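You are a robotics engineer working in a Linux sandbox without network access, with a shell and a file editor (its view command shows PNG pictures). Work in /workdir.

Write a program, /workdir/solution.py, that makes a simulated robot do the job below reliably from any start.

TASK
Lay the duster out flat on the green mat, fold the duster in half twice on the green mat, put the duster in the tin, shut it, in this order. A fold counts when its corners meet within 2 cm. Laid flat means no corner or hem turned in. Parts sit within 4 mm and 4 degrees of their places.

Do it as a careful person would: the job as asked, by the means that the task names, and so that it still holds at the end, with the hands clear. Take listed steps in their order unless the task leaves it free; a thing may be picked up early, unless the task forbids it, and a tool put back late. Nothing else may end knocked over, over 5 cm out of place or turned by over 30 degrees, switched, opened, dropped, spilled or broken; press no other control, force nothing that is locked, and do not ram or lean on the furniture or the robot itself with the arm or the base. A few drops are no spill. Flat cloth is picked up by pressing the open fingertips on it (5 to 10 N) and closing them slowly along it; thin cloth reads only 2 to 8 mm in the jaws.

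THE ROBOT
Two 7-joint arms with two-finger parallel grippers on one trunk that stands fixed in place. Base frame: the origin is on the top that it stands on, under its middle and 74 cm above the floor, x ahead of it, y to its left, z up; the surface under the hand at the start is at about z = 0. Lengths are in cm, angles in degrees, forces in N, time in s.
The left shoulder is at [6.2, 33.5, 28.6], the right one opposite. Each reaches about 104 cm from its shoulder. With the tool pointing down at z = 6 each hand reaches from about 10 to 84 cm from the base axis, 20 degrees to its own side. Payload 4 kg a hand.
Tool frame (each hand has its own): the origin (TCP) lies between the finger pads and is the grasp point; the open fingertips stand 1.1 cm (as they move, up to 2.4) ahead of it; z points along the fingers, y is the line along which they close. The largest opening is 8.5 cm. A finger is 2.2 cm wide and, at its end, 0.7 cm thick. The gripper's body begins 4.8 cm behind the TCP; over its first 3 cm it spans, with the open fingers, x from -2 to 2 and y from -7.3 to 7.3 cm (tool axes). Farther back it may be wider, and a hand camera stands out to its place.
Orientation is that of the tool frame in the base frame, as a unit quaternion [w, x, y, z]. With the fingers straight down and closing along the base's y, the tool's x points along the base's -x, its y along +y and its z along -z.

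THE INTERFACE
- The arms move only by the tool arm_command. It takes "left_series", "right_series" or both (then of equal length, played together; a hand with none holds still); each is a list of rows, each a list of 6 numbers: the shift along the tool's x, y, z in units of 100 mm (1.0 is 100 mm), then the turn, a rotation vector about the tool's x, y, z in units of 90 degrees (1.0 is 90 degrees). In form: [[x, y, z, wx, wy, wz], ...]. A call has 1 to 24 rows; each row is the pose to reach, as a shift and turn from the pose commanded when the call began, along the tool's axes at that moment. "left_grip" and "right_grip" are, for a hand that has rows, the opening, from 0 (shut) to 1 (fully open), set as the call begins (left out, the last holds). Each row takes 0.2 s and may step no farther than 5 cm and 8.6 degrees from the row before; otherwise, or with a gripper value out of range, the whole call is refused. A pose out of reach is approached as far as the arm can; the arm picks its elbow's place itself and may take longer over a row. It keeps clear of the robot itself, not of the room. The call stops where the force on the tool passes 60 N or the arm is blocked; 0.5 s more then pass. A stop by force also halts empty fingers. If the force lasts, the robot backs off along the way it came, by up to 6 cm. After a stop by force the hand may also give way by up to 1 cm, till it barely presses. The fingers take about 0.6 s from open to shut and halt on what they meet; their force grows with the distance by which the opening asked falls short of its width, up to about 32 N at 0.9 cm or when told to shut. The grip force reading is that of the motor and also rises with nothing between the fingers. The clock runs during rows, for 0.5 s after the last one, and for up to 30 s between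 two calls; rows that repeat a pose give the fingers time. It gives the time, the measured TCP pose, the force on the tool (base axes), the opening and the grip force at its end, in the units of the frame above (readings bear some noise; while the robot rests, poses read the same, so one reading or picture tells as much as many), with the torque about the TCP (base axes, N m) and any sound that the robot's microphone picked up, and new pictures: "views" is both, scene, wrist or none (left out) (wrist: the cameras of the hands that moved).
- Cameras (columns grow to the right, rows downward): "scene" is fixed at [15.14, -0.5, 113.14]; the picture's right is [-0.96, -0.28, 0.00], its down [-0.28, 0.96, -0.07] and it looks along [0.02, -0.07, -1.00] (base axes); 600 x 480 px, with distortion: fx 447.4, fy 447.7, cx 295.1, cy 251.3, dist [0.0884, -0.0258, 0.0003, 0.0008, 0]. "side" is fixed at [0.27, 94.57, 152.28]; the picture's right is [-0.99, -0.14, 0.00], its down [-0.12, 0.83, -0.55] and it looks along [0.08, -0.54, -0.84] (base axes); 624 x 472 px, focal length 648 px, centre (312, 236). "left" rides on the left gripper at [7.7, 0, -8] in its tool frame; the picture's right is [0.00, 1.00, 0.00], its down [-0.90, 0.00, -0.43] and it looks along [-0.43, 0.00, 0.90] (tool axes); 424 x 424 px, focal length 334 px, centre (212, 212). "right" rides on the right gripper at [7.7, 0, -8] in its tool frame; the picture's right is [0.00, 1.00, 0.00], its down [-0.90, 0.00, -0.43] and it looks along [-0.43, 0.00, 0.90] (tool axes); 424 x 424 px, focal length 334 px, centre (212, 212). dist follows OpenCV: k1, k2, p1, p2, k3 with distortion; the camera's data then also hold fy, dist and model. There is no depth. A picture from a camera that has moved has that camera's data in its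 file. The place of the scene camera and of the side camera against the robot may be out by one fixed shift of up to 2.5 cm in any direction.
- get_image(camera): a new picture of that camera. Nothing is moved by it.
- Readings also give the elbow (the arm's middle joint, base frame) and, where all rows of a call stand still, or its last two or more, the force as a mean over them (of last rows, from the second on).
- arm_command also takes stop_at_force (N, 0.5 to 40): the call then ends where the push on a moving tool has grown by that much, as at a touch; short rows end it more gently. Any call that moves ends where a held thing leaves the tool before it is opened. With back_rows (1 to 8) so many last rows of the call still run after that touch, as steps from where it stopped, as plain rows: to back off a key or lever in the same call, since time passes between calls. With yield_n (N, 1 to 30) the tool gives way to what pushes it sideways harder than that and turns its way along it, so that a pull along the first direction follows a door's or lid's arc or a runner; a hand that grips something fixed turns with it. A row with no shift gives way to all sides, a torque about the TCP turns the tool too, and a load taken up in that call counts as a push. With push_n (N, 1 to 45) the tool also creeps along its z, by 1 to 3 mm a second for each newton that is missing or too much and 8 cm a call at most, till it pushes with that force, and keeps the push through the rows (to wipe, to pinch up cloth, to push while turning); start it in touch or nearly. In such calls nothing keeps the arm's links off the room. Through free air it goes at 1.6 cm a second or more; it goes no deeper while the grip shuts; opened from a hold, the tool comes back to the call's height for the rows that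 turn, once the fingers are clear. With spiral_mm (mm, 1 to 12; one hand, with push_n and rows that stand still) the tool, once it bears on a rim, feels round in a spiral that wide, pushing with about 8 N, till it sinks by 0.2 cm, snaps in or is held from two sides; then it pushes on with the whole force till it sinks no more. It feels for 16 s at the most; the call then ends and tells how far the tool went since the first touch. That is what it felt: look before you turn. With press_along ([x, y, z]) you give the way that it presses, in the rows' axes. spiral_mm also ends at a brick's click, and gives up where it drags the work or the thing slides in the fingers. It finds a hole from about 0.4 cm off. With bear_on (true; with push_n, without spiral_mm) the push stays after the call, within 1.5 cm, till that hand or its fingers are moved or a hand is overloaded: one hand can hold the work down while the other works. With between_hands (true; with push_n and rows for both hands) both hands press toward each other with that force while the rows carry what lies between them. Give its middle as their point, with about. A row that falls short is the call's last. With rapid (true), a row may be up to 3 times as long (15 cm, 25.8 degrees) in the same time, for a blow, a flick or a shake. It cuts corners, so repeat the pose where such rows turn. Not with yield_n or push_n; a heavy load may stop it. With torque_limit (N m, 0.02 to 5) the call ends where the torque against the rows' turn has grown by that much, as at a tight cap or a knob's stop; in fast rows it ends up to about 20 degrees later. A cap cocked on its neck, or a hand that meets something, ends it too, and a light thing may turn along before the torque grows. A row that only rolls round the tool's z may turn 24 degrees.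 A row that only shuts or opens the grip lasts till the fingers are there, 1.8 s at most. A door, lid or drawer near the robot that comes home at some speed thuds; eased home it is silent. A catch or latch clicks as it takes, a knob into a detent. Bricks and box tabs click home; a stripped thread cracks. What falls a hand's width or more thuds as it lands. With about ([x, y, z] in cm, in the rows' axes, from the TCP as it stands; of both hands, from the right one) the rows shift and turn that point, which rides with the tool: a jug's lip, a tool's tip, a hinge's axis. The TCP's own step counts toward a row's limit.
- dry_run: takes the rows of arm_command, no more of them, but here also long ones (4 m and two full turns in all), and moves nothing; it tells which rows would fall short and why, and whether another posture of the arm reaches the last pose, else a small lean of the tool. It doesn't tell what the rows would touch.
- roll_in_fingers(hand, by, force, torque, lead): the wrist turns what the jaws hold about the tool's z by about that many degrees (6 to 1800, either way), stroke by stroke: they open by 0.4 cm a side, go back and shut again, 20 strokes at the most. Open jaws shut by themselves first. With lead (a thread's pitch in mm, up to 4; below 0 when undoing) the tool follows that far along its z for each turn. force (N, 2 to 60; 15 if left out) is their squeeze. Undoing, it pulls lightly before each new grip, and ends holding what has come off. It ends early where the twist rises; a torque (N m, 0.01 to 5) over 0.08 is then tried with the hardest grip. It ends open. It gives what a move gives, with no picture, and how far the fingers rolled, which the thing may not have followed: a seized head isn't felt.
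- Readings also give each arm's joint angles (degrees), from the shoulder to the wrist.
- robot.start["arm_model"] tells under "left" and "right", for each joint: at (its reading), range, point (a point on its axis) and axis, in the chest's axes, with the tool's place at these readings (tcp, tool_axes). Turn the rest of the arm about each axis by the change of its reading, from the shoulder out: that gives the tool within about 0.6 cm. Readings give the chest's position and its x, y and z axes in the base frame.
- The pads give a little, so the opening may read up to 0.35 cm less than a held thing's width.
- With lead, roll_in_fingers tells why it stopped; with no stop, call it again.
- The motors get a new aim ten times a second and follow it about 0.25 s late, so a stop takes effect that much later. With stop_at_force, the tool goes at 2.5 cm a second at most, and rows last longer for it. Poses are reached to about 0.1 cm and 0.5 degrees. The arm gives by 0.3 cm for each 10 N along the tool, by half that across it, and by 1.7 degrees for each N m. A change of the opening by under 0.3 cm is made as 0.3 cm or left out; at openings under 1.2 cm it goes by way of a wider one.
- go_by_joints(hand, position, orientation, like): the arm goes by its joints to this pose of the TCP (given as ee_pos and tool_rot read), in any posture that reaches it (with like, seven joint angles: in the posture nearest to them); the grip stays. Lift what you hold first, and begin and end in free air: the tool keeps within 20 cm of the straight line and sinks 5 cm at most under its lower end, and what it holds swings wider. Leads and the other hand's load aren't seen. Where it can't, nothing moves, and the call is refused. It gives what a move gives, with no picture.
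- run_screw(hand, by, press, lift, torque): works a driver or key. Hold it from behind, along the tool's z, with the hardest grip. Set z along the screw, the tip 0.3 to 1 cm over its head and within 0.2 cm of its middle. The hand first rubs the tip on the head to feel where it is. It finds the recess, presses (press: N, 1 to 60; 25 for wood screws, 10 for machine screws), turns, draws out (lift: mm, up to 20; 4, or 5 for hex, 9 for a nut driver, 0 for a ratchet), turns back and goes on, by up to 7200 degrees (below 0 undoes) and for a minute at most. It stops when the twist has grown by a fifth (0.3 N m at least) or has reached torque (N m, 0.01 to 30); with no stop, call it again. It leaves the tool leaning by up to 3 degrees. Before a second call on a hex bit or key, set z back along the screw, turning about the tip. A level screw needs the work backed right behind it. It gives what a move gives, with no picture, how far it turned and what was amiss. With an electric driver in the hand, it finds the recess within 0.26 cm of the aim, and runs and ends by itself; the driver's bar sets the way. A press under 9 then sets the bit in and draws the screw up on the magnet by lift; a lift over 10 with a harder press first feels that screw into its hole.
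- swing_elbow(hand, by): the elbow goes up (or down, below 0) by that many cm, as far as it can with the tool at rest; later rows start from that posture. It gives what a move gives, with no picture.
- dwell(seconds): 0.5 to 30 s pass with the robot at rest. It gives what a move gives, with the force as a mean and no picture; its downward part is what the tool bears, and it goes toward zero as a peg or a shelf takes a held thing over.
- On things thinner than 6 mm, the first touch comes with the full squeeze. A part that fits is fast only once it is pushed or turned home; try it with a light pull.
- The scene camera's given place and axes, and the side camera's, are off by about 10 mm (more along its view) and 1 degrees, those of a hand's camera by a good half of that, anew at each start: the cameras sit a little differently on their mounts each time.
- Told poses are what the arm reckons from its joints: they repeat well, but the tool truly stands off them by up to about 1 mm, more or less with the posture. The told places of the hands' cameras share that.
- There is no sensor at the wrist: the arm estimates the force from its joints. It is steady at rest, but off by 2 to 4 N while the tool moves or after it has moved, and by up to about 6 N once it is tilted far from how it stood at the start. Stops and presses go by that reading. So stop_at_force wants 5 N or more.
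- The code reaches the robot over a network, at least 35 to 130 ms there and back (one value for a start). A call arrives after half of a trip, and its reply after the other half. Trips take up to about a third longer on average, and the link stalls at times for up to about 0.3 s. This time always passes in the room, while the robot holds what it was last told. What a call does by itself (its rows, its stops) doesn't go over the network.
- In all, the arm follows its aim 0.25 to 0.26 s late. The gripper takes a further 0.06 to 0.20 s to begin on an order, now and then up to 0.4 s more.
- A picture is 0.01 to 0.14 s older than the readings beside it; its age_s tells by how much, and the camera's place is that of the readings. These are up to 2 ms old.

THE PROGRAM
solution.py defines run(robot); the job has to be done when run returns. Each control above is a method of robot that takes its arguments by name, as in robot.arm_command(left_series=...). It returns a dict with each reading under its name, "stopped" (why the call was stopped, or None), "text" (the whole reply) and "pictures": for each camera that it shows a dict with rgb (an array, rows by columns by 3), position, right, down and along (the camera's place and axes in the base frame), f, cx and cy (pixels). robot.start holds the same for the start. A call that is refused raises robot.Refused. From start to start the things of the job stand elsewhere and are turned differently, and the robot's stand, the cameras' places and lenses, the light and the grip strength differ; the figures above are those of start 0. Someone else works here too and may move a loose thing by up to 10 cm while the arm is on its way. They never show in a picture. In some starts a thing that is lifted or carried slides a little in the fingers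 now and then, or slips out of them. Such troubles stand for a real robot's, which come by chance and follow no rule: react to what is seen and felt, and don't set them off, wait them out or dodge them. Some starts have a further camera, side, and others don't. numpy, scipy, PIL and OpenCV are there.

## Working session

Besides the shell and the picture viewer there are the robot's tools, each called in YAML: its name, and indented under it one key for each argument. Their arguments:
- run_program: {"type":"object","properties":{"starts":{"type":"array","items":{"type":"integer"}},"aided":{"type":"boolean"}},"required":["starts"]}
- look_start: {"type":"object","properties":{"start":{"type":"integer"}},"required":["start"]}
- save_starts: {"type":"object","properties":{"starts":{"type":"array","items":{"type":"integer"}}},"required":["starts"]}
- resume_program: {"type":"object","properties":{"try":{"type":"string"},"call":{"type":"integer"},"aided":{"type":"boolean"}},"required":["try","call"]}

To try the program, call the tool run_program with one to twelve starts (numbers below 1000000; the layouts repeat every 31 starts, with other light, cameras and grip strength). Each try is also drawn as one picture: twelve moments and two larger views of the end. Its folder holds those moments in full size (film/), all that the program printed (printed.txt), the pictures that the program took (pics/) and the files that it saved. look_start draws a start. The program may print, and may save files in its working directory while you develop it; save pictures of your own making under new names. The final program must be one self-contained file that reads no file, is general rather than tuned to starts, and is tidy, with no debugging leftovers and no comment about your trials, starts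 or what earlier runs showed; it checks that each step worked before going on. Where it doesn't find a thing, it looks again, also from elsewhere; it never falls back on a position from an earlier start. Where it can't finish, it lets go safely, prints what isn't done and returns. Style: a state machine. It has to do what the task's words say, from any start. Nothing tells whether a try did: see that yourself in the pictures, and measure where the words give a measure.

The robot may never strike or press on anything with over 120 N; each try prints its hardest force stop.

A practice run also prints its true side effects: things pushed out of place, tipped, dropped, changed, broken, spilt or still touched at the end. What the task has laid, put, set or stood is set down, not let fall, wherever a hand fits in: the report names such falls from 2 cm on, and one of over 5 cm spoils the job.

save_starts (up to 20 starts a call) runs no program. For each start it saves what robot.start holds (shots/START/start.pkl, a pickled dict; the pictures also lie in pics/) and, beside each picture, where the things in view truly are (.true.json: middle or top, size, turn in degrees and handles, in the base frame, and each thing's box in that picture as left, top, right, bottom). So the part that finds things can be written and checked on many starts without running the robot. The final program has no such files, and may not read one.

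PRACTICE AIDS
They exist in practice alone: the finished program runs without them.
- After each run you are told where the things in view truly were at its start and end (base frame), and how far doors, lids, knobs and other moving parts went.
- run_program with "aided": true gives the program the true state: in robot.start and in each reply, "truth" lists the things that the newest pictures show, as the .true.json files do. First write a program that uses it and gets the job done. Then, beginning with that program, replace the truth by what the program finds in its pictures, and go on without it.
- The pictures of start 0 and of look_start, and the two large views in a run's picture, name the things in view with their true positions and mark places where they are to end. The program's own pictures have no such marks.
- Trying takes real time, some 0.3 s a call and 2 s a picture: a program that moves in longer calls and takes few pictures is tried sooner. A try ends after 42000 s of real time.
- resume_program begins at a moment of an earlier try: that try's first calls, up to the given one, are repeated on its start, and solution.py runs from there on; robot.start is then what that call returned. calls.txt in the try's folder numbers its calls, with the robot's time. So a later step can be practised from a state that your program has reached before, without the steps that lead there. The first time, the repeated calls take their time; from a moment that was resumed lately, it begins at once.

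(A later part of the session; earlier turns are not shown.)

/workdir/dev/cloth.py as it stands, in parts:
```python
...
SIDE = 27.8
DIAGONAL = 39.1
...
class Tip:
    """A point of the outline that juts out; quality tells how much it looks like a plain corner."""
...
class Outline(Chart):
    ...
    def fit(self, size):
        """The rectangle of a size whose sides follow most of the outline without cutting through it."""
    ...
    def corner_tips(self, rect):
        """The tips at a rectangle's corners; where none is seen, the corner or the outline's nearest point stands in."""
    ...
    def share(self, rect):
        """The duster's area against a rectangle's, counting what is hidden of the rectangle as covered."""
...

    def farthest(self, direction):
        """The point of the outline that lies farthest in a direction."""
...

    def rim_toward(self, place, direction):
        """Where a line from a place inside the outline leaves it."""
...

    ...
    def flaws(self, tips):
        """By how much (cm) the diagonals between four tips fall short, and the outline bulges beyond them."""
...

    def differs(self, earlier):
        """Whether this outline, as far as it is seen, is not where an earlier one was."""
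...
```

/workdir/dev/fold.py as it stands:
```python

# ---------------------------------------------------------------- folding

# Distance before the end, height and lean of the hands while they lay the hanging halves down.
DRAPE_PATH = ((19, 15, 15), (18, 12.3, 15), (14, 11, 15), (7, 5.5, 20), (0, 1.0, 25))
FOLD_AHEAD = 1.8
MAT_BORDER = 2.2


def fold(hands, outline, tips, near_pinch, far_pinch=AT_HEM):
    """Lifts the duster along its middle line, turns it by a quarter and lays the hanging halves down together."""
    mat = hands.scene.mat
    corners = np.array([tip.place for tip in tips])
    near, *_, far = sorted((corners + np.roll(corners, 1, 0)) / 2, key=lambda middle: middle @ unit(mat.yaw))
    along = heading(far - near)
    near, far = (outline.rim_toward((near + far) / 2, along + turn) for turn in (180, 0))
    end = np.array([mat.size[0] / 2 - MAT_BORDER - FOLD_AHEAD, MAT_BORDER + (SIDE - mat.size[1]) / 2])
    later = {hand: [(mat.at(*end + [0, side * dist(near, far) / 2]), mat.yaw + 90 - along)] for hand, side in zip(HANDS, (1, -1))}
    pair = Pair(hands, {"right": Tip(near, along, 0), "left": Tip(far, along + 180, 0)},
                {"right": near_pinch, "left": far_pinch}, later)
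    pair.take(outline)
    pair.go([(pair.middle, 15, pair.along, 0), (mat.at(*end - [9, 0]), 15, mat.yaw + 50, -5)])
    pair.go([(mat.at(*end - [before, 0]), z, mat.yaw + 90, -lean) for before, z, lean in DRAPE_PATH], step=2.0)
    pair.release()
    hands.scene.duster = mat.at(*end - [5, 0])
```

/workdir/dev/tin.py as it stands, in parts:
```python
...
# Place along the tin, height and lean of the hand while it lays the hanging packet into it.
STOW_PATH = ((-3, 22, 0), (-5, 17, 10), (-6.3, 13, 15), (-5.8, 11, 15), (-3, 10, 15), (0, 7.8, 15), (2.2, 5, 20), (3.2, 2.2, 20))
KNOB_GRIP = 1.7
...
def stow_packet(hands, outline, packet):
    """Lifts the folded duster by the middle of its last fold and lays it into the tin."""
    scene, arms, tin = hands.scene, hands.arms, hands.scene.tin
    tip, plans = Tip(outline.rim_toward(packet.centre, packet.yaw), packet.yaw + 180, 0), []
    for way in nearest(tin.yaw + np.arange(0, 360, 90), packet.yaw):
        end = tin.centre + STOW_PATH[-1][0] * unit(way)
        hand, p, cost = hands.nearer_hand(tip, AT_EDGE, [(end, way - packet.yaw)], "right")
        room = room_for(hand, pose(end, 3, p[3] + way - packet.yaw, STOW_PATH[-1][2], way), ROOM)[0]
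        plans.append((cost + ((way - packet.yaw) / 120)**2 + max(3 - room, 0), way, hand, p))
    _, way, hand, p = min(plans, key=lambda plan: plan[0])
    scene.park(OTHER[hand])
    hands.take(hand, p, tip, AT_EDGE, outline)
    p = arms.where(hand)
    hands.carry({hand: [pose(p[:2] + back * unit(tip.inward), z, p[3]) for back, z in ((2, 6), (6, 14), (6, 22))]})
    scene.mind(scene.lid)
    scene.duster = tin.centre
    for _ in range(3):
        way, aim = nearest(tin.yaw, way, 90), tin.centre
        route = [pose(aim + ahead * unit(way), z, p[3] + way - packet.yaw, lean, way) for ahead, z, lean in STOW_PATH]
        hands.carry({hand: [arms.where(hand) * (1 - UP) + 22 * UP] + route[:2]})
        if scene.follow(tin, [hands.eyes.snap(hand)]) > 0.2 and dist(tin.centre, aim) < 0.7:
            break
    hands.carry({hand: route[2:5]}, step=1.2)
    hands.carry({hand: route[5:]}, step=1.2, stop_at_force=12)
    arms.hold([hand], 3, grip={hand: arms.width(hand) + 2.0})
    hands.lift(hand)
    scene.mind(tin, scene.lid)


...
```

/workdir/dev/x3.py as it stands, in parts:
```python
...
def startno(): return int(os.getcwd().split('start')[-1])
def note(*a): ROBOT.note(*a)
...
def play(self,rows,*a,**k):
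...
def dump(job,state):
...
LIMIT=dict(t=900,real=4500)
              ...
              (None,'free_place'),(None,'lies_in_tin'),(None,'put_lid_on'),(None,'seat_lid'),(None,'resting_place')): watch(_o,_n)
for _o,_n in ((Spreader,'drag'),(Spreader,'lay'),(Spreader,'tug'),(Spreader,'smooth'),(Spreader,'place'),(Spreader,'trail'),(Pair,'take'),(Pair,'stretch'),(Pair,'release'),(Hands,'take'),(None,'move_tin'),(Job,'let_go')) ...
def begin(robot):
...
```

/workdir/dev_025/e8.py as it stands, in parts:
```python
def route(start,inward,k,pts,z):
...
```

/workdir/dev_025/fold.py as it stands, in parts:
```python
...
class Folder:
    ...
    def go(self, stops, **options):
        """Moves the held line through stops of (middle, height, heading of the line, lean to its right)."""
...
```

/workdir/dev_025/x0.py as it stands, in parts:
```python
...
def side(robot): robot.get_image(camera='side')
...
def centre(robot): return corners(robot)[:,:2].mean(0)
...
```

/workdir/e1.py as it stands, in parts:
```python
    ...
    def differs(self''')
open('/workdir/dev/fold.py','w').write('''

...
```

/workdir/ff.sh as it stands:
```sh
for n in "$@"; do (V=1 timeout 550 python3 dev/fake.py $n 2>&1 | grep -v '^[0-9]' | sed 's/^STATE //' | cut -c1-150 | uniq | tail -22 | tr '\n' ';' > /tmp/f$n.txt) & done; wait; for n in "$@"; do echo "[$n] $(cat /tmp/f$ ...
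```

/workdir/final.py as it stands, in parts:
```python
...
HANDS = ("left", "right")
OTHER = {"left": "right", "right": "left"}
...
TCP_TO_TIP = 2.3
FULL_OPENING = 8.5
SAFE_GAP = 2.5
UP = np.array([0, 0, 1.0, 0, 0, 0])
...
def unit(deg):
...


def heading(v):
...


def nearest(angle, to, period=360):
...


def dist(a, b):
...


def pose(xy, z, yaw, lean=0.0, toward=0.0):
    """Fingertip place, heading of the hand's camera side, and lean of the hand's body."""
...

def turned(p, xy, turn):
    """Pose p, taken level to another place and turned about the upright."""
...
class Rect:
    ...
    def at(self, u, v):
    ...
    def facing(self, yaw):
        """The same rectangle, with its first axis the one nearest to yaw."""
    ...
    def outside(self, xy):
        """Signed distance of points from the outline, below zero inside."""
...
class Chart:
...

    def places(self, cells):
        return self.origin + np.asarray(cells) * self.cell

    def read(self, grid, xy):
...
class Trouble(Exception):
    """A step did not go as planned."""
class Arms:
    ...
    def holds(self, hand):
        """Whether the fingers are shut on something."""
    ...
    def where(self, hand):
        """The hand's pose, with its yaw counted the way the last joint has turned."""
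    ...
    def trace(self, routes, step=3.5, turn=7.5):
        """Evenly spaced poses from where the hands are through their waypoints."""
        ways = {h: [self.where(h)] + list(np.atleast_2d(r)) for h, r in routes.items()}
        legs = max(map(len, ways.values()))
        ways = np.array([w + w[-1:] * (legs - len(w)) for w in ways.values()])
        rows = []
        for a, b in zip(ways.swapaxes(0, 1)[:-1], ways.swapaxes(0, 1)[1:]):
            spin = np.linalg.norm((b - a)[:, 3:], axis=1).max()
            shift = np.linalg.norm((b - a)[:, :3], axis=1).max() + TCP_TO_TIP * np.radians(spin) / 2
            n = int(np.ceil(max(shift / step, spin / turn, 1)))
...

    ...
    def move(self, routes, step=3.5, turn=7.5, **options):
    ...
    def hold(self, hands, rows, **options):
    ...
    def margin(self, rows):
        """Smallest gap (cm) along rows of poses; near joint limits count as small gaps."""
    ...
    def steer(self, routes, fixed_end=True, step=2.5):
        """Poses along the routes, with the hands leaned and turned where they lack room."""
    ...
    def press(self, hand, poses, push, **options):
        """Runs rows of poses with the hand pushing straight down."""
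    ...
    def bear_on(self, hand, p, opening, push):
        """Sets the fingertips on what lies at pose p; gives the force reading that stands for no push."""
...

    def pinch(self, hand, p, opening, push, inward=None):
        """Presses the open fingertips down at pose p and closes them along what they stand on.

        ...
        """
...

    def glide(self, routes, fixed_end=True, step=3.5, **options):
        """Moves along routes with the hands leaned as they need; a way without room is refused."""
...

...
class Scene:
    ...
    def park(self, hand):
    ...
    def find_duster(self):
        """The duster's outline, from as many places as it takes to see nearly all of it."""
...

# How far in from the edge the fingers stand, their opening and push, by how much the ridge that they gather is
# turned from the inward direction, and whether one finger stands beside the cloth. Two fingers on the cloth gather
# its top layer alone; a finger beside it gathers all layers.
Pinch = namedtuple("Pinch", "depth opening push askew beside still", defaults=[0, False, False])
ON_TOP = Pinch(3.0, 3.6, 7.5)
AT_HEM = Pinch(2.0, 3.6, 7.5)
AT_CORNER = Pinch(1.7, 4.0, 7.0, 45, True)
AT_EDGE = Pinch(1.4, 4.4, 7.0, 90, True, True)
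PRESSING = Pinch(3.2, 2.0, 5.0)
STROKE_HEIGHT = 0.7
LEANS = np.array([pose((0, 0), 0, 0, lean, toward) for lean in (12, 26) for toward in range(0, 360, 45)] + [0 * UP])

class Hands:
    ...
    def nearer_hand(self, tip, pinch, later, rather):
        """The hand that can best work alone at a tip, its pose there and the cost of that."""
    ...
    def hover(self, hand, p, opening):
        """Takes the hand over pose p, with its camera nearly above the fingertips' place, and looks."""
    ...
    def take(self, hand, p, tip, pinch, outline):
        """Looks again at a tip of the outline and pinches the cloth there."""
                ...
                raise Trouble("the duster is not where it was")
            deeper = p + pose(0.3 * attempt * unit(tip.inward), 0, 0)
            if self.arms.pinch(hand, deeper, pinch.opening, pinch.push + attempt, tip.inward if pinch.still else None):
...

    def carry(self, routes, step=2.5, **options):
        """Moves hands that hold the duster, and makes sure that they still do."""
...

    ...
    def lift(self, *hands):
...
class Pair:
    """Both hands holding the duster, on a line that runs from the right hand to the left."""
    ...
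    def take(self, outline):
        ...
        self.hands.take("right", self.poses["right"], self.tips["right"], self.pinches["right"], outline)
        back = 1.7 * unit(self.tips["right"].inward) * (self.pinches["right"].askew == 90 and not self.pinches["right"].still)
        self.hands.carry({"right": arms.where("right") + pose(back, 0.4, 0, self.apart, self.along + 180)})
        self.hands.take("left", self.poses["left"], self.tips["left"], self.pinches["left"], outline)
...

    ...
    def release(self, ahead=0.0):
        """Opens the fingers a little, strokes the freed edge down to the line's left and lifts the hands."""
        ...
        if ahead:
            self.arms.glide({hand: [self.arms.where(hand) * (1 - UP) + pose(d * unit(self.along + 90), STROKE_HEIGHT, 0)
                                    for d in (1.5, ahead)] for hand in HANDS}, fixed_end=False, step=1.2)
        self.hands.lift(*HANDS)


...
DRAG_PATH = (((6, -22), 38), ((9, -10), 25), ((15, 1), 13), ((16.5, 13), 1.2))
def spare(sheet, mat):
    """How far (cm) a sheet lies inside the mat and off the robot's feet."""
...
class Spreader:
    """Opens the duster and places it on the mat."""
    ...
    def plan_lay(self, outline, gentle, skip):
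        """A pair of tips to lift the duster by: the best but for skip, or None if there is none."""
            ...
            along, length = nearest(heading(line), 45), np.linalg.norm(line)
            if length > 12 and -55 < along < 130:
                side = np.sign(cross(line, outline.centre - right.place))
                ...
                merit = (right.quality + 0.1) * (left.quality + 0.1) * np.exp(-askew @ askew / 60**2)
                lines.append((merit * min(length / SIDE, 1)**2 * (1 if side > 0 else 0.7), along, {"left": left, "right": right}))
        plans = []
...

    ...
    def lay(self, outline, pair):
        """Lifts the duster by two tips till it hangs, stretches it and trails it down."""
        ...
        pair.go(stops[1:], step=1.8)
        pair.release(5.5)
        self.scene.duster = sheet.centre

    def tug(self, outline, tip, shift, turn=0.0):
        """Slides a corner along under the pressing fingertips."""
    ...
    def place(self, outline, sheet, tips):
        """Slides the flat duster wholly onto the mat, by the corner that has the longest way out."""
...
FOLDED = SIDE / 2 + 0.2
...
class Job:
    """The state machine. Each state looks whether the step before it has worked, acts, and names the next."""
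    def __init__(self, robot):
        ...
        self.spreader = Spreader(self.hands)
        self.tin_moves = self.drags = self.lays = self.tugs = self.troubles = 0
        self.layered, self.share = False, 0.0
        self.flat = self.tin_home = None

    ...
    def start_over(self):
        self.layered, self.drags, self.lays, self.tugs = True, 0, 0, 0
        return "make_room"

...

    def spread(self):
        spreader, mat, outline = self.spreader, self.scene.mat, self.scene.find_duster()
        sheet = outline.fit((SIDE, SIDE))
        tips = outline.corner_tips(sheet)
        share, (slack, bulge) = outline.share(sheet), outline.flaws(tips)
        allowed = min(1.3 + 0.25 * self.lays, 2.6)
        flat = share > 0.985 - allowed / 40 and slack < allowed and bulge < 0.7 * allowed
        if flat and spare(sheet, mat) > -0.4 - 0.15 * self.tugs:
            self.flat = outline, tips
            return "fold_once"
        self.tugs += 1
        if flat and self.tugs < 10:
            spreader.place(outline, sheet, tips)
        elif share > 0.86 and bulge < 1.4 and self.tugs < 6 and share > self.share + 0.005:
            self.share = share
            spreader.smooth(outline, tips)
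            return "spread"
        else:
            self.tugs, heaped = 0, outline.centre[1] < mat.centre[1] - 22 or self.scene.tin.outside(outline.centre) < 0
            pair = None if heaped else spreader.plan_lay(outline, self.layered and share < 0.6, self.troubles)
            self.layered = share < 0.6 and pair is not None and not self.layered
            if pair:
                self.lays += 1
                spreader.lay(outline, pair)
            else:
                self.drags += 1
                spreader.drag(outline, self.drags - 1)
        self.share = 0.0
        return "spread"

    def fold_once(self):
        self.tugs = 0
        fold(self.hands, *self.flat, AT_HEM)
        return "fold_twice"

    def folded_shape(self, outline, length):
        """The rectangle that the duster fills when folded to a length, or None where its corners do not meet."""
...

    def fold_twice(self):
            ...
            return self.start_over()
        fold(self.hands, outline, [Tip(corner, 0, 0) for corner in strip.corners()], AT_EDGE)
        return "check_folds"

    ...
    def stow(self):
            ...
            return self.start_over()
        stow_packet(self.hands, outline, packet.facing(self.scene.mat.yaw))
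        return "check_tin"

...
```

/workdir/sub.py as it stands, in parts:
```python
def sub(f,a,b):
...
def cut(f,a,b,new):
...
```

```bash
cd /workdir && rm -rf dev_030 && cp -r dev dev_030 && cat > e.py <<'E'
from sub import *
# rotation between rows
sub('arms',"            spin = np.linalg.norm((b - a)[:, 3:], axis=1).max()\n",
"            lean = np.linalg.norm(np.vstack([a, b])[:, 4:], axis=1).max()\n            spin = np.linalg.norm((b - a)[:, 3:], axis=1).max() * (1 + lean / 220)\n")
cut('arms','    def pinch','    def glide','''    def pinch(self, hand, p, opening, push, inward=None, layers=0.0):
        """Presses the open fingertips down at pose p and closes them along what they stand on.

        If inward is given, the finger on that side stays where it is, on layers (cm) that lie above the other finger.
        """
        def tilt(width):
            return pose((0, 0), 0, 0, -np.degrees(layers / (width + FINGER)), heading(across))

        across = unit(p[3] + 90) * (0 if inward is None else np.sign(unit(p[3] + 90) @ unit(inward)))
        zero = self.bear_on(hand, p + tilt(opening), opening, push)
        for width in np.linspace(opening, 1.4, 2 if inward is None else 5)[1:]:
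            row = self.where(hand) + pose(across * (self.width(hand) - width) / 2, 0, 0) + tilt(width) - tilt(self.width(hand))
            self.press(hand, [row] * 3, zero + push, grip={hand: width})
        self.press(hand, [self.where(hand)] * 3, zero + 4, grip={hand: 0.5})
        self.press(hand, [self.where(hand) + pose(0.15 * unit(p[3]), 0, 0)] * 3, zero + 3, grip={hand: 0})
        self.hold([hand], 1)
        self.move({hand: self.where(hand) + 0.6 * UP})
        return self.holds(hand)

''')
sub('core','FULL_OPENING = 8.5\n','FULL_OPENING, FINGER = 8.5, 0.7\n')
cut('hands','# How far in from the edge','STROKE_HEIGHT','''# How far in from the edge the fingers stand, their opening and push, by how much the ridge that they gather is
# turned from the inward direction, whether one finger stands beside the cloth, and how thick the cloth lies under
# the other. Two fingers on the cloth gather its top layer alone; a finger beside it gathers all layers.
Pinch = namedtuple("Pinch", "depth opening push askew beside layers", defaults=[0, False, 0.0])
ON_TOP = Pinch(3.0, 3.6, 7.5)
AT_HEM = Pinch(2.0, 3.6, 7.5)
AT_CORNER = Pinch(1.7, 4.0, 7.0, 45, True)
AT_STRIP = Pinch(1.4, 4.4, 8.0, 90, True, 0.33)
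AT_PACKET = Pinch(1.3, 4.6, 9.0, 90, True, 0.65)
PRESSING = Pinch(4.0, 0.6, 5.0)
''')
cut('hands','            deeper = p + pose','    def carry','''            deeper = p + pose(0.3 * attempt * unit(tip.inward) * (not pinch.layers), 0, 0)
            held = self.arms.pinch(hand, deeper, pinch.opening, pinch.push + attempt,
                                   tip.inward if pinch.layers else None, pinch.layers + 0.12 * attempt * bool(pinch.layers))
            if held and (self.arms.width(hand) > pinch.layers or attempt == 2):
                return
            self.arms.hold([hand], 2, grip={hand: pinch.opening})
            self.arms.move({hand: [p + UP, p + pose(-2 * unit(tip.inward), 1, 0), p + 6 * UP]}, step=1.5)
        raise Trouble("the duster does not come into the fingers")

''')
sub('hands','''        back = 1.7 * unit(self.tips["right"].inward) * (self.pinches["right"].askew == 90 and not self.pinches["right"].still)
''','')
sub('hands','pose(back, 0.4, 0, self.apart','pose((0, 0), 0.4, 0, self.apart')
cut('hands','            self.arms.glide({hand: [self.arms.where(hand) * (1 - UP)','        self.hands.lift(*HANDS)','''            way = unit(self.along + 90)
            self.arms.glide({hand: [self.arms.where(hand) * (1 - UP) + pose(d * way, z, 0) for d, z in ((1.5, 1.0), (ahead, 0.7))]
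                             for hand in HANDS}, fixed_end=False, step=1.2)
''')
sub('hands','STROKE_HEIGHT = 0.7\n','')
# lay choice
sub('flat','if length > 12 and -55','if 12 < length < SIDE + 2 and -55')
sub('flat','(1 if side > 0 else 0.7)','(1 if side > 0 else 0.3)')
sub('flat','pair.release(5.5)','pair.release(5.0)')
cut('flat','    def tug','    def place','''    def tug(self, outline, tip, shift, turn=0.0, curl=1.0):
        """Slides a tip along under the pressing fingertips, then strokes outward over what curls up there."""
        arms, end = self.arms, tip.place + shift + PRESSING.depth * unit(tip.inward + turn)
        hand, p, _ = self.hands.nearer_hand(tip, PRESSING, [(end, turn)], "right")
        self.scene.park(OTHER[hand])
        if self.hands.hover(hand, p, PRESSING.opening).differs(outline):
            raise Trouble("the duster is not where it was")
        push = arms.bear_on(hand, p, PRESSING.opening, PRESSING.push) + PRESSING.push
        rows = arms.steer({hand: turned(arms.where(hand), end, turn)}, fixed_end=False)
        arms.press(hand, arms.trace(rows, 1.5, 6)[hand], push)
        raised = arms.where(hand) + 0.35 * UP
        stroke = arms.trace({hand: [raised, raised - pose((PRESSING.depth + curl + 0.5) * unit(tip.inward + turn), 0, 0)]}, 0.9)
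        arms.play({hand: stroke[hand][:1 + np.cumprod(arms.margin(stroke)[1:] > 0.8).sum()]})
        self.hands.lift(hand)
        self.scene.duster = outline.centre + shift / 2

    def smooth(self, outline, sheet, tips, skip):
        """Draws the duster out where it falls shortest, at a corner or at the middle of a side."""
        tips = tips + [Tip(outline.rim_toward(outline.centre, way), way + 180, 0) for way in sheet.yaw + np.arange(0, 360, 90)]
        short = np.repeat([DIAGONAL, SIDE], 4) / 2 - [dist(tip.place, outline.centre) for tip in tips]
        across = short + short[[2, 3, 0, 1, 6, 7, 4, 5]]
        costs = [self.hands.nearer_hand(tip, PRESSING, (), "right")[2] / 4 + 0.3 * unit(tip.inward)[1] for tip in tips]
        k = np.argsort(costs - across - short / 2)[skip]
        self.tug(outline, tips[k], -across[k] * unit(tips[k].inward), curl=min(across[k], 3))

''')
sub('flat','spreader.smooth','spreader.smooth') if 0 else 0
open('/workdir/dev/fold.py','w').write('''

# ---------------------------------------------------------------- folding

# Distance before the end, height and lean of the hands while they lay the hanging halves down.
DRAPE_PATH = ((19, 15, 15), (18, 12.3, 15), (14, 11, 15), (7, 5.5, 20), (0, 1.0, 25))
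# Where the hands end that, against the mat's middle.
DRAPE_END = np.array([14.3, -1.9])
# Share of the way, height and lean of the hand that takes one end of the strip over to the other.
FLIP_PATH = ((0.08, 3.5, -7), (0.3, 8, -3), (0.52, 10.3, 3), (0.78, 8.3, 17), (0.94, 4.8, 31), (1, 2.3, 35))
# Distance, height and lean of the open hand that then strokes the end down.
FLIP_STROKE = ((1.5, 1.6, 21), (3, 1.2, 7), (6, 1.1, 0))
FLIP_FLOP = 4.8


def fold_sheet(hands, outline, tips):
    """Lifts the duster along its middle line, turns it by a quarter and lays the hanging halves down together."""
    mat = hands.scene.mat
    corners = np.array([tip.place for tip in tips])
    near, *_, far = sorted((corners + np.roll(corners, 1, 0)) / 2, key=lambda middle: middle @ unit(mat.yaw))
    along = heading(far - near)
    near, far = (outline.rim_toward((near + far) / 2, along + turn) for turn in (180, 0))
    later = {hand: [(mat.at(*DRAPE_END + [0, side * SIDE / 2]), mat.yaw + 90 - along)] for hand, side in zip(HANDS, (1, -1))}
    pair = Pair(hands, {"right": Tip(near, along, 0), "left": Tip(far, along + 180, 0)}, dict.fromkeys(HANDS, AT_HEM), later)
    pair.take(outline)
    pair.go([(pair.middle, 15, pair.along, 0), (mat.at(*DRAPE_END - [9, 0]), 15, mat.yaw + 50, -5)])
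    pair.go([(mat.at(*DRAPE_END - [before, 0]), z, mat.yaw + 90, -lean) for before, z, lean in DRAPE_PATH], step=2.0)
    pair.release()
    hands.scene.duster = mat.at(*DRAPE_END - [5, 0])


def fold_strip(hands, outline, strip):
    """Takes the left end of the once folded duster over onto its right end."""
    arms, way = hands.arms, nearest(strip.yaw, 0, 180) - 90
    tip = Tip(outline.rim_toward(strip.centre, way + 180), way, 0)
    end = outline.rim_toward(strip.centre, way) - FLIP_FLOP * unit(way)
    hand, p, _ = hands.nearer_hand(tip, AT_STRIP, [(end, 0)], "left")
    hands.scene.park(OTHER[hand])
    hands.take(hand, p, tip, AT_STRIP, outline)
    p = arms.where(hand)
    hands.carry({hand: [pose(p[:2] + share * (end - p[:2]), z, p[3], lean, way) for share, z, lean in FLIP_PATH]}, step=1.5)
    arms.hold([hand], 3, grip={hand: 2.6})
    arms.glide({hand: [pose(end + d * unit(way), z, p[3], lean, way) for d, z, lean in FLIP_STROKE]}, fixed_end=False, step=1.2)
    hands.lift(hand)
    hands.scene.duster = strip.centre + SIDE / 4 * unit(way)
''')
sub('tin','STOW_PATH = ((-3, 22, 0), (-5, 17, 10), (-6.3, 13, 15), (-5.8, 11, 15), (-3, 10, 15), (0, 7.8, 15), (2.2, 5, 20), (3.2, 2.2, 20))',
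 'STOW_PATH = ((-2, 22, 0), (-3, 16, 5), (-6, 13.3, 12), (-4.5, 11.3, 15), (-1.5, 9.3, 15), (1.5, 6.3, 15), (3, 3.8, 20), (3.4, 2.2, 20))')
s=open('/workdir/dev/tin.py').read().replace('AT_EDGE','AT_PACKET'); open('/workdir/dev/tin.py','w').write(s)
sub('tin','''    arms.hold([hand], 3, grip={hand: arms.width(hand) + 2.0})
''','''    arms.hold([hand], 3, grip={hand: arms.width(hand) + 1.3})
    arms.move({hand: pose(aim + 6.2 * unit(way), 1.8, route[-1][3], -8, way)}, step=1.0, stop_at_force=6)
''')
cut('main','    def spread','    def folded_shape','''    def spread(self):
        spreader, mat, outline = self.spreader, self.scene.mat, self.scene.find_duster()
        sheet = outline.fit((SIDE, SIDE))
        tips = outline.corner_tips(sheet)
        share, (slack, bulge) = outline.share(sheet), outline.flaws(tips)
        flaw = max(slack, 1.4 * bulge, 40 * (0.985 - share))
        flat = flaw < min(1.3 + 0.2 * self.lays + 0.05 * self.tugs, 2.6)
        if flat and spare(sheet, mat) > -0.4 - 0.15 * self.tugs:
            self.flat = outline, tips
            return "fold_once"
        self.idle = self.idle + 1 if flaw > self.least_flaw - 0.15 else 0
        self.least_flaw, self.tugs = min(flaw, self.least_flaw), self.tugs + 1
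        if flat and self.tugs < 12:
            self.least_flaw = np.inf
            spreader.place(outline, sheet, tips)
        elif flaw < 7.5 and bulge < 2.7 and self.idle < 2 and self.tugs < 10:
            spreader.smooth(outline, sheet, tips, self.idle)
        else:
            self.least_flaw, self.tugs = np.inf, 0
            heaped = outline.centre[1] < mat.centre[1] - 22 or self.scene.tin.outside(outline.centre) < 0
            pair = None if heaped else spreader.plan_lay(outline, self.lays > 0 and share < 0.62, self.troubles)
            if pair:
                self.lays += 1
                spreader.lay(outline, pair)
            else:
                self.drags += 1
                spreader.drag(outline, self.drags - 1)
        return "spread"

    def fold_once(self):
        self.tugs = 0
        fold_sheet(self.hands, *self.flat)
        return "fold_twice"

''')
sub('main','        fold(self.hands, outline, [Tip(corner, 0, 0) for corner in strip.corners()], AT_EDGE)\n','        fold_strip(self.hands, outline, strip)\n')
sub('main','''self.tugs = self.troubles = 0
        self.layered, self.share = False, 0.0
''','''self.tugs = self.idle = self.troubles = 0
        self.least_flaw = np.inf
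''')
sub('main','self.layered, self.drags, self.lays, self.tugs = True, 0, 0, 0','self.least_flaw, self.tugs, self.lays = np.inf, 0, self.lays + 2')
sub('main','packet.facing(self.scene.mat.yaw))','packet.facing(self.scene.mat.yaw - 90))')
E
python3 e.py
cat > dev/fold3.py <<'E'

STARTS=[int(s) for s in '7 9 10 11 12 13 16 17 18 20 21 22'.split()]
def idx(): return STARTS.index(startno()) if startno() in STARTS else startno()%12
LIMIT.update(t=1000,real=4800)
_drag=Spreader.drag
def drag(self,outline,attempt):
    if attempt or idx()%2==0: return _drag(self,outline,attempt)
    note('>> slide'); mat,arms=self.scene.mat,self.arms; way=unit(mat.yaw+75); P=PRESSING._replace(depth=3.2,opening=1.3,push=7.0); plans=[]
    for tip in outline.tips+[outline.farthest(heading(way))]:
        hand,p,cost=self.hands.nearer_hand(tip,P,[(mat.at(*DRAG_PATH[-1][0]),nearest(mat.yaw-97-tip.inward,0))],'left')
        plans.append((cost-3*tip.quality-tip.place@way,hand,p,tip))
    _,hand,p,tip=min(plans,key=lambda x:x[0]); self.scene.park(OTHER[hand])
    lean=np.hypot(*p[4:]); p=pose(p[:2],.6,p[3],max(lean,14),tip.inward) if p[4:]@unit(tip.inward)>-1 else p
    self.hands.hover(hand,p,P.opening)
    push=arms.bear_on(hand,p,P.opening,P.push)+P.push
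    start=arms.where(hand); route,place,facing=[],start[:2],tip.inward
    for spot,z in DRAG_PATH[1:]:
        spot=mat.at(*spot); facing=nearest(heading(place-spot),facing); route.append(turned(start,spot,facing-tip.inward)); place=spot
    rows=arms.trace(arms.steer({hand:route},fixed_end=False),1.3,6)[hand]
    for part in (rows[:3],rows[3:6],rows[6:9],rows[9:12],rows[12:]):
        part=part.copy(); part[:,2]=arms.where(hand)[2]
        if not arms.press(hand,part,push,views='wrist' if VIEWS else 'none'): break
    self.hands.lift(hand); self.scene.duster=mat.at(11,-2)
Spreader.drag=drag
_ft=Job.fold_twice
def fold_twice(self):
    global AT_STRIP
    LIMIT['look']=1; AT_STRIP=AT_STRIP._replace(layers=[.33,.25,.39][idx()%3]); return _ft(self)
Job.fold_twice=fold_twice
def check_folds(self):
    note('STATE check_folds after call',self.robot.n); dump(self,'check_folds')
    o=self.scene.find_duster(); self.folded_shape(o,FOLDED)
    return 'put_back' if o.area<260 else self.start_over()
Job.check_folds=check_folds
def stow(self):
    note('STATE stow after call',self.robot.n); dump(self,'stow')
    global AT_PACKET
    AT_PACKET=AT_PACKET._replace(layers=[.6,.5,.7][idx()%3]); side=[-90,-90,90,90][idx()%4]; note('>> S%d'%side)
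    o=self.scene.find_duster(); stow_packet(self.hands,o,o.fit((FOLDED,FOLDED)).facing(side)); return 'check_tin'
Job.stow=stow
E
sed -i "s/(Spreader,'drag'),/(Spreader,'drag'),/" dev/x3.py; sh mk.sh fold3; sh ff.sh 7 9 10 11 2 5
```

```text
[7] spread 210 323.8;spread 243 382.2;spread 258 402.2;spread 272 429.6;fold_once 279 446.0;fold_twice 306 492.6;make_room 364 570.2;spread 366 573.6;spread 398 631.0;spread 413 650.8;spread 427 678.8;fold_once 434 695.2;fold_twice 461 741.8;make_room 520 818.0;spread 522 821.4;spread 555 874.6;spread 570 894.4;spread 584 921.6;fold_once 591 938.0;fold_twice 618 984.8;ENOUGH;sim 1063 cpu 70;
[9] spread 196 302.6;spread 228 360.4;spread 243 380.8;spread 257 409.2;spread 273 442.2;fold_once 280 458.0;fold_twice 307 504.6;make_room 365 582.2;spread 367 585.6;spread 400 644.6;spread 415 664.0;fold_once 421 676.8;fold_twice 449 727.6;make_room 507 805.0;spread 509 808.4;spread 542 861.8;spread 557 881.8;spread 571 909.0;fold_once 578 925.4;fold_twice 605 972.0;ENOUGH;sim 1049 cpu 73;
[10] make_room 208 322.0;spread 210 325.4;spread 243 384.2;spread 258 404.0;spread 272 431.6;fold_once 279 448.0;fold_twice 306 494.6;make_room 365 571.0;spread 367 574.4;spread 399 629.2;spread 414 648.8;fold_once 420 661.6;fold_twice 448 712.4;make_room 506 790.6;spread 508 794.0;spread 540 848.8;spread 555 868.4;spread 569 895.6;fold_once 576 912.0;fold_twice 603 958.0;ENOUGH;sim 1036 cpu 72;
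[11] make_room 207 324.0;spread 209 327.4;spread 241 382.2;spread 256 402.2;fold_once 262 415.2;fold_twice 289 464.0;make_room 347 541.6;spread 349 545.0;spread 381 602.8;spread 396 622.6;spread 410 650.2;fold_once 417 666.6;fold_twice 444 713.2;make_room 503 789.4;spread 505 792.8;spread 537 847.6;spread 552 867.4;spread 566 895.0;fold_once 573 911.4;fold_twice 600 958.0;ENOUGH;sim 1030 cpu 73;
[2] spread 196 295.0;spread 228 349.8;spread 243 369.6;spread 257 397.2;fold_once 264 413.6;fold_twice 291 459.6;make_room 349 537.4;spread 352 539.0;spread 385 592.4;spread 400 612.4;spread 414 639.6;fold_once 421 656.0;fold_twice 448 702.6;make_room 506 780.4;spread 509 782.0;spread 541 839.8;spread 556 860.4;spread 570 888.4;fold_once 577 904.8;fold_twice 604 951.4;ENOUGH;sim 1029 cpu 70;
[5] fold_twice 149 247.8;make_room 207 325.6;spread 209 329.0;spread 241 386.4;spread 256 405.8;fold_once 262 418.6;fold_twice 290 469.4;make_room 348 547.6;spread 350 551.0;spread 382 607.8;spread 397 627.6;spread 411 655.2;fold_once 418 671.6;fold_twice 445 717.6;make_room 503 795.8;spread 505 799.2;spread 537 853.6;spread 552 873.2;fold_once 558 886.0;fold_twice 586 936.2;ENOUGH;sim 1014 cpu 71;
```

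```bash
cd /workdir && ls dev && wc -l dev/*.py && cat mk.sh ff.sh && cat dev/main.py dev/fold.py
```

```text
arms.py
cloth.py
core.py
eyes.py
fake.py
flat.py
fold.py
fold2.py
fold3.py
full.py
hands.py
lay1.py
lid1.py
main.py
old
scene.py
sight.py
spy.py
tin.py
x3.py
   207 dev/arms.py
   121 dev/cloth.py
   229 dev/core.py
    51 dev/eyes.py
    91 dev/fake.py
   149 dev/flat.py
    45 dev/fold.py
    60 dev/fold2.py
    40 dev/fold3.py
     1 dev/full.py
   146 dev/hands.py
    62 dev/lay1.py
    12 dev/lid1.py
   165 dev/main.py
   116 dev/scene.py
   191 dev/sight.py
    28 dev/spy.py
   127 dev/tin.py
    68 dev/x3.py
  1909 total
cd /workdir/dev; cat core.py sight.py cloth.py arms.py eyes.py scene.py hands.py flat.py fold.py tin.py main.py > ../final.py
if [ -n "$1" ]; then cat ../final.py spy.py x3.py $1.py > ../solution.py; else cp ../final.py ../solution.py; fi; cd ..; python3 -m py_compile solution.py
for n in "$@"; do (V=1 timeout 550 python3 dev/fake.py $n 2>&1 | grep -v '^[0-9]' | sed 's/^STATE //' | cut -c1-150 | uniq | tail -22 | tr '\n' ';' > /tmp/f$n.txt) & done; wait; for n in "$@"; do echo "[$n] $(cat /tmp/f$n.txt)"; done


# ---------------------------------------------------------------- the job

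MOST_STEPS = 48
FOLDED = SIDE / 2 + 0.2
LEFT_TO_DO = {"find_things": 0, "make_room": 0, "spread": 0, "fold_once": 1, "fold_twice": 1, "check_folds": 1,
              "put_back": 2, "stow": 2, "check_tin": 2, "shut": 3}
STEPS = ("laying the duster flat on the mat", "folding it twice", "putting it in the tin", "shutting the tin")


class Job:
    """The state machine. Each state looks whether the step before it has worked, acts, and names the next."""

    def __init__(self, robot):
        self.robot, self.arms = robot, Arms(robot)
        self.eyes = Eyes(robot, self.arms)
        self.scene = Scene(self.arms, self.eyes)
        self.hands = Hands(self.arms, self.eyes, self.scene)
        self.spreader = Spreader(self.hands)
        self.tin_moves = self.drags = self.lays = self.tugs = self.idle = self.troubles = 0
        self.least_flaw = np.inf
        self.flat = self.tin_home = None

    def run(self):
        state = "find_things"
        for _ in range(MOST_STEPS):
            try:
                if state != "find_things" and self.scene.tin is None:
                    self.scene.find_boxes()
                state, self.troubles = getattr(self, state)(), 0
            except (Trouble, self.robot.Refused) as trouble:
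                print(f"{state}: {trouble}")
                self.troubles += 1
                self.let_go()
                state = "spread" if state == "fold_once" else state
            if state == "done":
                return
        print("Not done:", ", ".join(STEPS[LEFT_TO_DO[state]:]))

    def let_go(self):
        """Sets down whatever the hands still hold and takes them clear."""
        arms = self.arms
        try:
            for hand in HANDS:
                if not arms.holds(hand):
                    arms.hold([hand], 1, grip={hand: max(arms.width(hand), 2.5)})
                    if arms.where(hand)[2] < 8:
                        self.hands.lift(hand)
            holding = [hand for hand in HANDS if arms.holds(hand)]
            if len(holding) == 1 and arms.where(holding[0])[2] > 8 and arms.width(holding[0]) < 2:
                self.scene.park(OTHER[holding[0]])
                self.spreader.trail(holding[0], self.scene.mat.yaw - 105, hanging=True)
            elif holding:
                arms.move({hand: arms.where(hand) * (1 - UP) + 1.5 * UP for hand in holding}, step=0.5, stop_at_force=5)
                arms.hold(holding, 2, grip={hand: arms.width(hand) + 2.2 for hand in holding})
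                self.hands.lift(*holding)
        except (Trouble, self.robot.Refused):
            arms.hold(HANDS, 2, grip=dict.fromkeys(HANDS, 4.0))
        self.scene.mind(*(box for box in (self.scene.tin, self.scene.lid) if box))

    def start_over(self):
        self.least_flaw, self.tugs, self.lays = np.inf, 0, self.lays + 2
        return "make_room"

    def shift_tin(self, zones, worth):
        """Moves the tin out of some zones, as near its own place as they allow; False if it may stay."""
        scene = self.scene
        scene.measure(scene.tin)
        self.tin_home = self.tin_home or Rect(scene.tin.centre, scene.tin.yaw, TIN_SIDE)
        goal, gain = free_place(scene.tin, self.tin_home, scene.lid, zones)
        self.tin_moves = self.tin_moves + 1 if gain > worth and self.tin_moves < 3 else 0
        if self.tin_moves:
            move_tin(self.arms, scene, goal)
        return self.tin_moves > 0

    def find_things(self):
        self.arms.set_posture("right", PARK["right"])
        self.scene.find_mat()
        self.scene.find_boxes()
        return "make_room"

    def make_room(self):
        mat = self.scene.mat
        zones = [Rect(mat.at(5, -2), mat.yaw, mat.size + [10, 12]), Rect(mat.at(0, -30), mat.yaw, (28, 24))]
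        return "make_room" if self.shift_tin(zones, 12) else "spread"

    def spread(self):
        spreader, mat, outline = self.spreader, self.scene.mat, self.scene.find_duster()
        sheet = outline.fit((SIDE, SIDE))
        tips = outline.corner_tips(sheet)
        share, (slack, bulge) = outline.share(sheet), outline.flaws(tips)
        flaw = max(slack, 1.4 * bulge, 40 * (0.985 - share))
        flat = flaw < min(1.3 + 0.2 * self.lays + 0.05 * self.tugs, 2.6)
        if flat and spare(sheet, mat) > -0.4 - 0.15 * self.tugs:
            self.flat = outline, tips
            return "fold_once"
        self.idle = self.idle + 1 if flaw > self.least_flaw - 0.15 else 0
        self.least_flaw, self.tugs = min(flaw, self.least_flaw), self.tugs + 1
        if flat and self.tugs < 12:
            self.least_flaw = np.inf
            spreader.place(outline, sheet, tips)
        elif flaw < 7.5 and bulge < 2.7 and self.idle < 2 and self.tugs < 10:
            spreader.smooth(outline, sheet, tips, self.idle)
        else:
            self.least_flaw, self.tugs = np.inf, 0
            heaped = outline.centre[1] < mat.centre[1] - 22 or self.scene.tin.outside(outline.centre) < 0
            pair = None if heaped else spreader.plan_lay(outline, self.lays > 0 and share < 0.62, self.troubles)
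            if pair:
                self.lays += 1
                spreader.lay(outline, pair)
            else:
                self.drags += 1
                spreader.drag(outline, self.drags - 1)
        return "spread"

    def fold_once(self):
        self.tugs = 0
        fold_sheet(self.hands, *self.flat)
        return "fold_twice"

    def folded_shape(self, outline, length):
        """The rectangle that the duster fills when folded to a length, or None where its corners do not meet."""
        shape = outline.fit((FOLDED, length))
        short, over = outline.misfit(shape)
        return shape if short < 2.2 and over < 1.5 else None

    def fold_twice(self):
        outline = self.scene.find_duster()
        strip = self.folded_shape(outline, SIDE)
        if strip is None or self.scene.mat.outside(strip.corners()).max() > 1.5:
            return self.start_over()
        fold_strip(self.hands, outline, strip)
        return "check_folds"

    def check_folds(self):
        return "put_back" if self.folded_shape(self.scene.find_duster(), FOLDED) else self.start_over()

    def put_back(self):
        return "put_back" if self.shift_tin([Rect(self.scene.duster, self.scene.mat.yaw, FOLDED + 3)], 3) else "stow"

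    def stow(self):
        outline = self.scene.find_duster()
        packet = self.folded_shape(outline, FOLDED)
        if packet is None:
            return self.start_over()
        stow_packet(self.hands, outline, packet.facing(self.scene.mat.yaw - 90))
        return "check_tin"

    def check_tin(self):
        sight = self.scene.measure(self.scene.tin)
        return "shut" if lies_in_tin(sight, self.scene.tin) else self.start_over()

    def shut(self):
        scene = self.scene
        scene.measure(scene.lid)
        if put_lid_on(self.arms, scene):
            scene.measure(scene.lid)
            if dist(scene.lid.centre, scene.tin.centre) < 1.0:
                return "done"
        return "check_tin"


def run(robot):
    Job(robot).run()


# ---------------------------------------------------------------- folding

# Distance before the end, height and lean of the hands while they lay the hanging halves down.
DRAPE_PATH = ((19, 15, 15), (18, 12.3, 15), (14, 11, 15), (7, 5.5, 20), (0, 1.0, 25))
# Where the hands end that, against the mat's middle.
DRAPE_END = np.array([14.3, -1.9])
# Share of the way, height and lean of the hand that takes one end of the strip over to the other.
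FLIP_PATH = ((0.08, 3.5, -7), (0.3, 8, -3), (0.52, 10.3, 3), (0.78, 8.3, 17), (0.94, 4.8, 31), (1, 2.3, 35))
# Distance, height and lean of the open hand that then strokes the end down.
FLIP_STROKE = ((1.5, 1.6, 21), (3, 1.2, 7), (6, 1.1, 0))
FLIP_FLOP = 4.8


def fold_sheet(hands, outline, tips):
    """Lifts the duster along its middle line, turns it by a quarter and lays the hanging halves down together."""
    mat = hands.scene.mat
    corners = np.array([tip.place for tip in tips])
    near, *_, far = sorted((corners + np.roll(corners, 1, 0)) / 2, key=lambda middle: middle @ unit(mat.yaw))
    along = heading(far - near)
    near, far = (outline.rim_toward((near + far) / 2, along + turn) for turn in (180, 0))
    later = {hand: [(mat.at(*DRAPE_END + [0, side * SIDE / 2]), mat.yaw + 90 - along)] for hand, side in zip(HANDS, (1, -1))}
    pair = Pair(hands, {"right": Tip(near, along, 0), "left": Tip(far, along + 180, 0)}, dict.fromkeys(HANDS, AT_HEM), later)
    pair.take(outline)
    pair.go([(pair.middle, 15, pair.along, 0), (mat.at(*DRAPE_END - [9, 0]), 15, mat.yaw + 50, -5)])
    pair.go([(mat.at(*DRAPE_END - [before, 0]), z, mat.yaw + 90, -lean) for before, z, lean in DRAPE_PATH], step=2.0)
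    pair.release()
    hands.scene.duster = mat.at(*DRAPE_END - [5, 0])


def fold_strip(hands, outline, strip):
    """Takes the left end of the once folded duster over onto its right end."""
    arms, way = hands.arms, nearest(strip.yaw, 0, 180) - 90
    tip = Tip(outline.rim_toward(strip.centre, way + 180), way, 0)
    end = outline.rim_toward(strip.centre, way) - FLIP_FLOP * unit(way)
    hand, p, _ = hands.nearer_hand(tip, AT_STRIP, [(end, 0)], "left")
    hands.scene.park(OTHER[hand])
    hands.take(hand, p, tip, AT_STRIP, outline)
    p = arms.where(hand)
    hands.carry({hand: [pose(p[:2] + share * (end - p[:2]), z, p[3], lean, way) for share, z, lean in FLIP_PATH]}, step=1.5)
    arms.hold([hand], 3, grip={hand: 2.6})
    arms.glide({hand: [pose(end + d * unit(way), z, p[3], lean, way) for d, z, lean in FLIP_STROKE]}, fixed_end=False, step=1.2)
    hands.lift(hand)
    hands.scene.duster = strip.centre + SIDE / 4 * unit(way)
```

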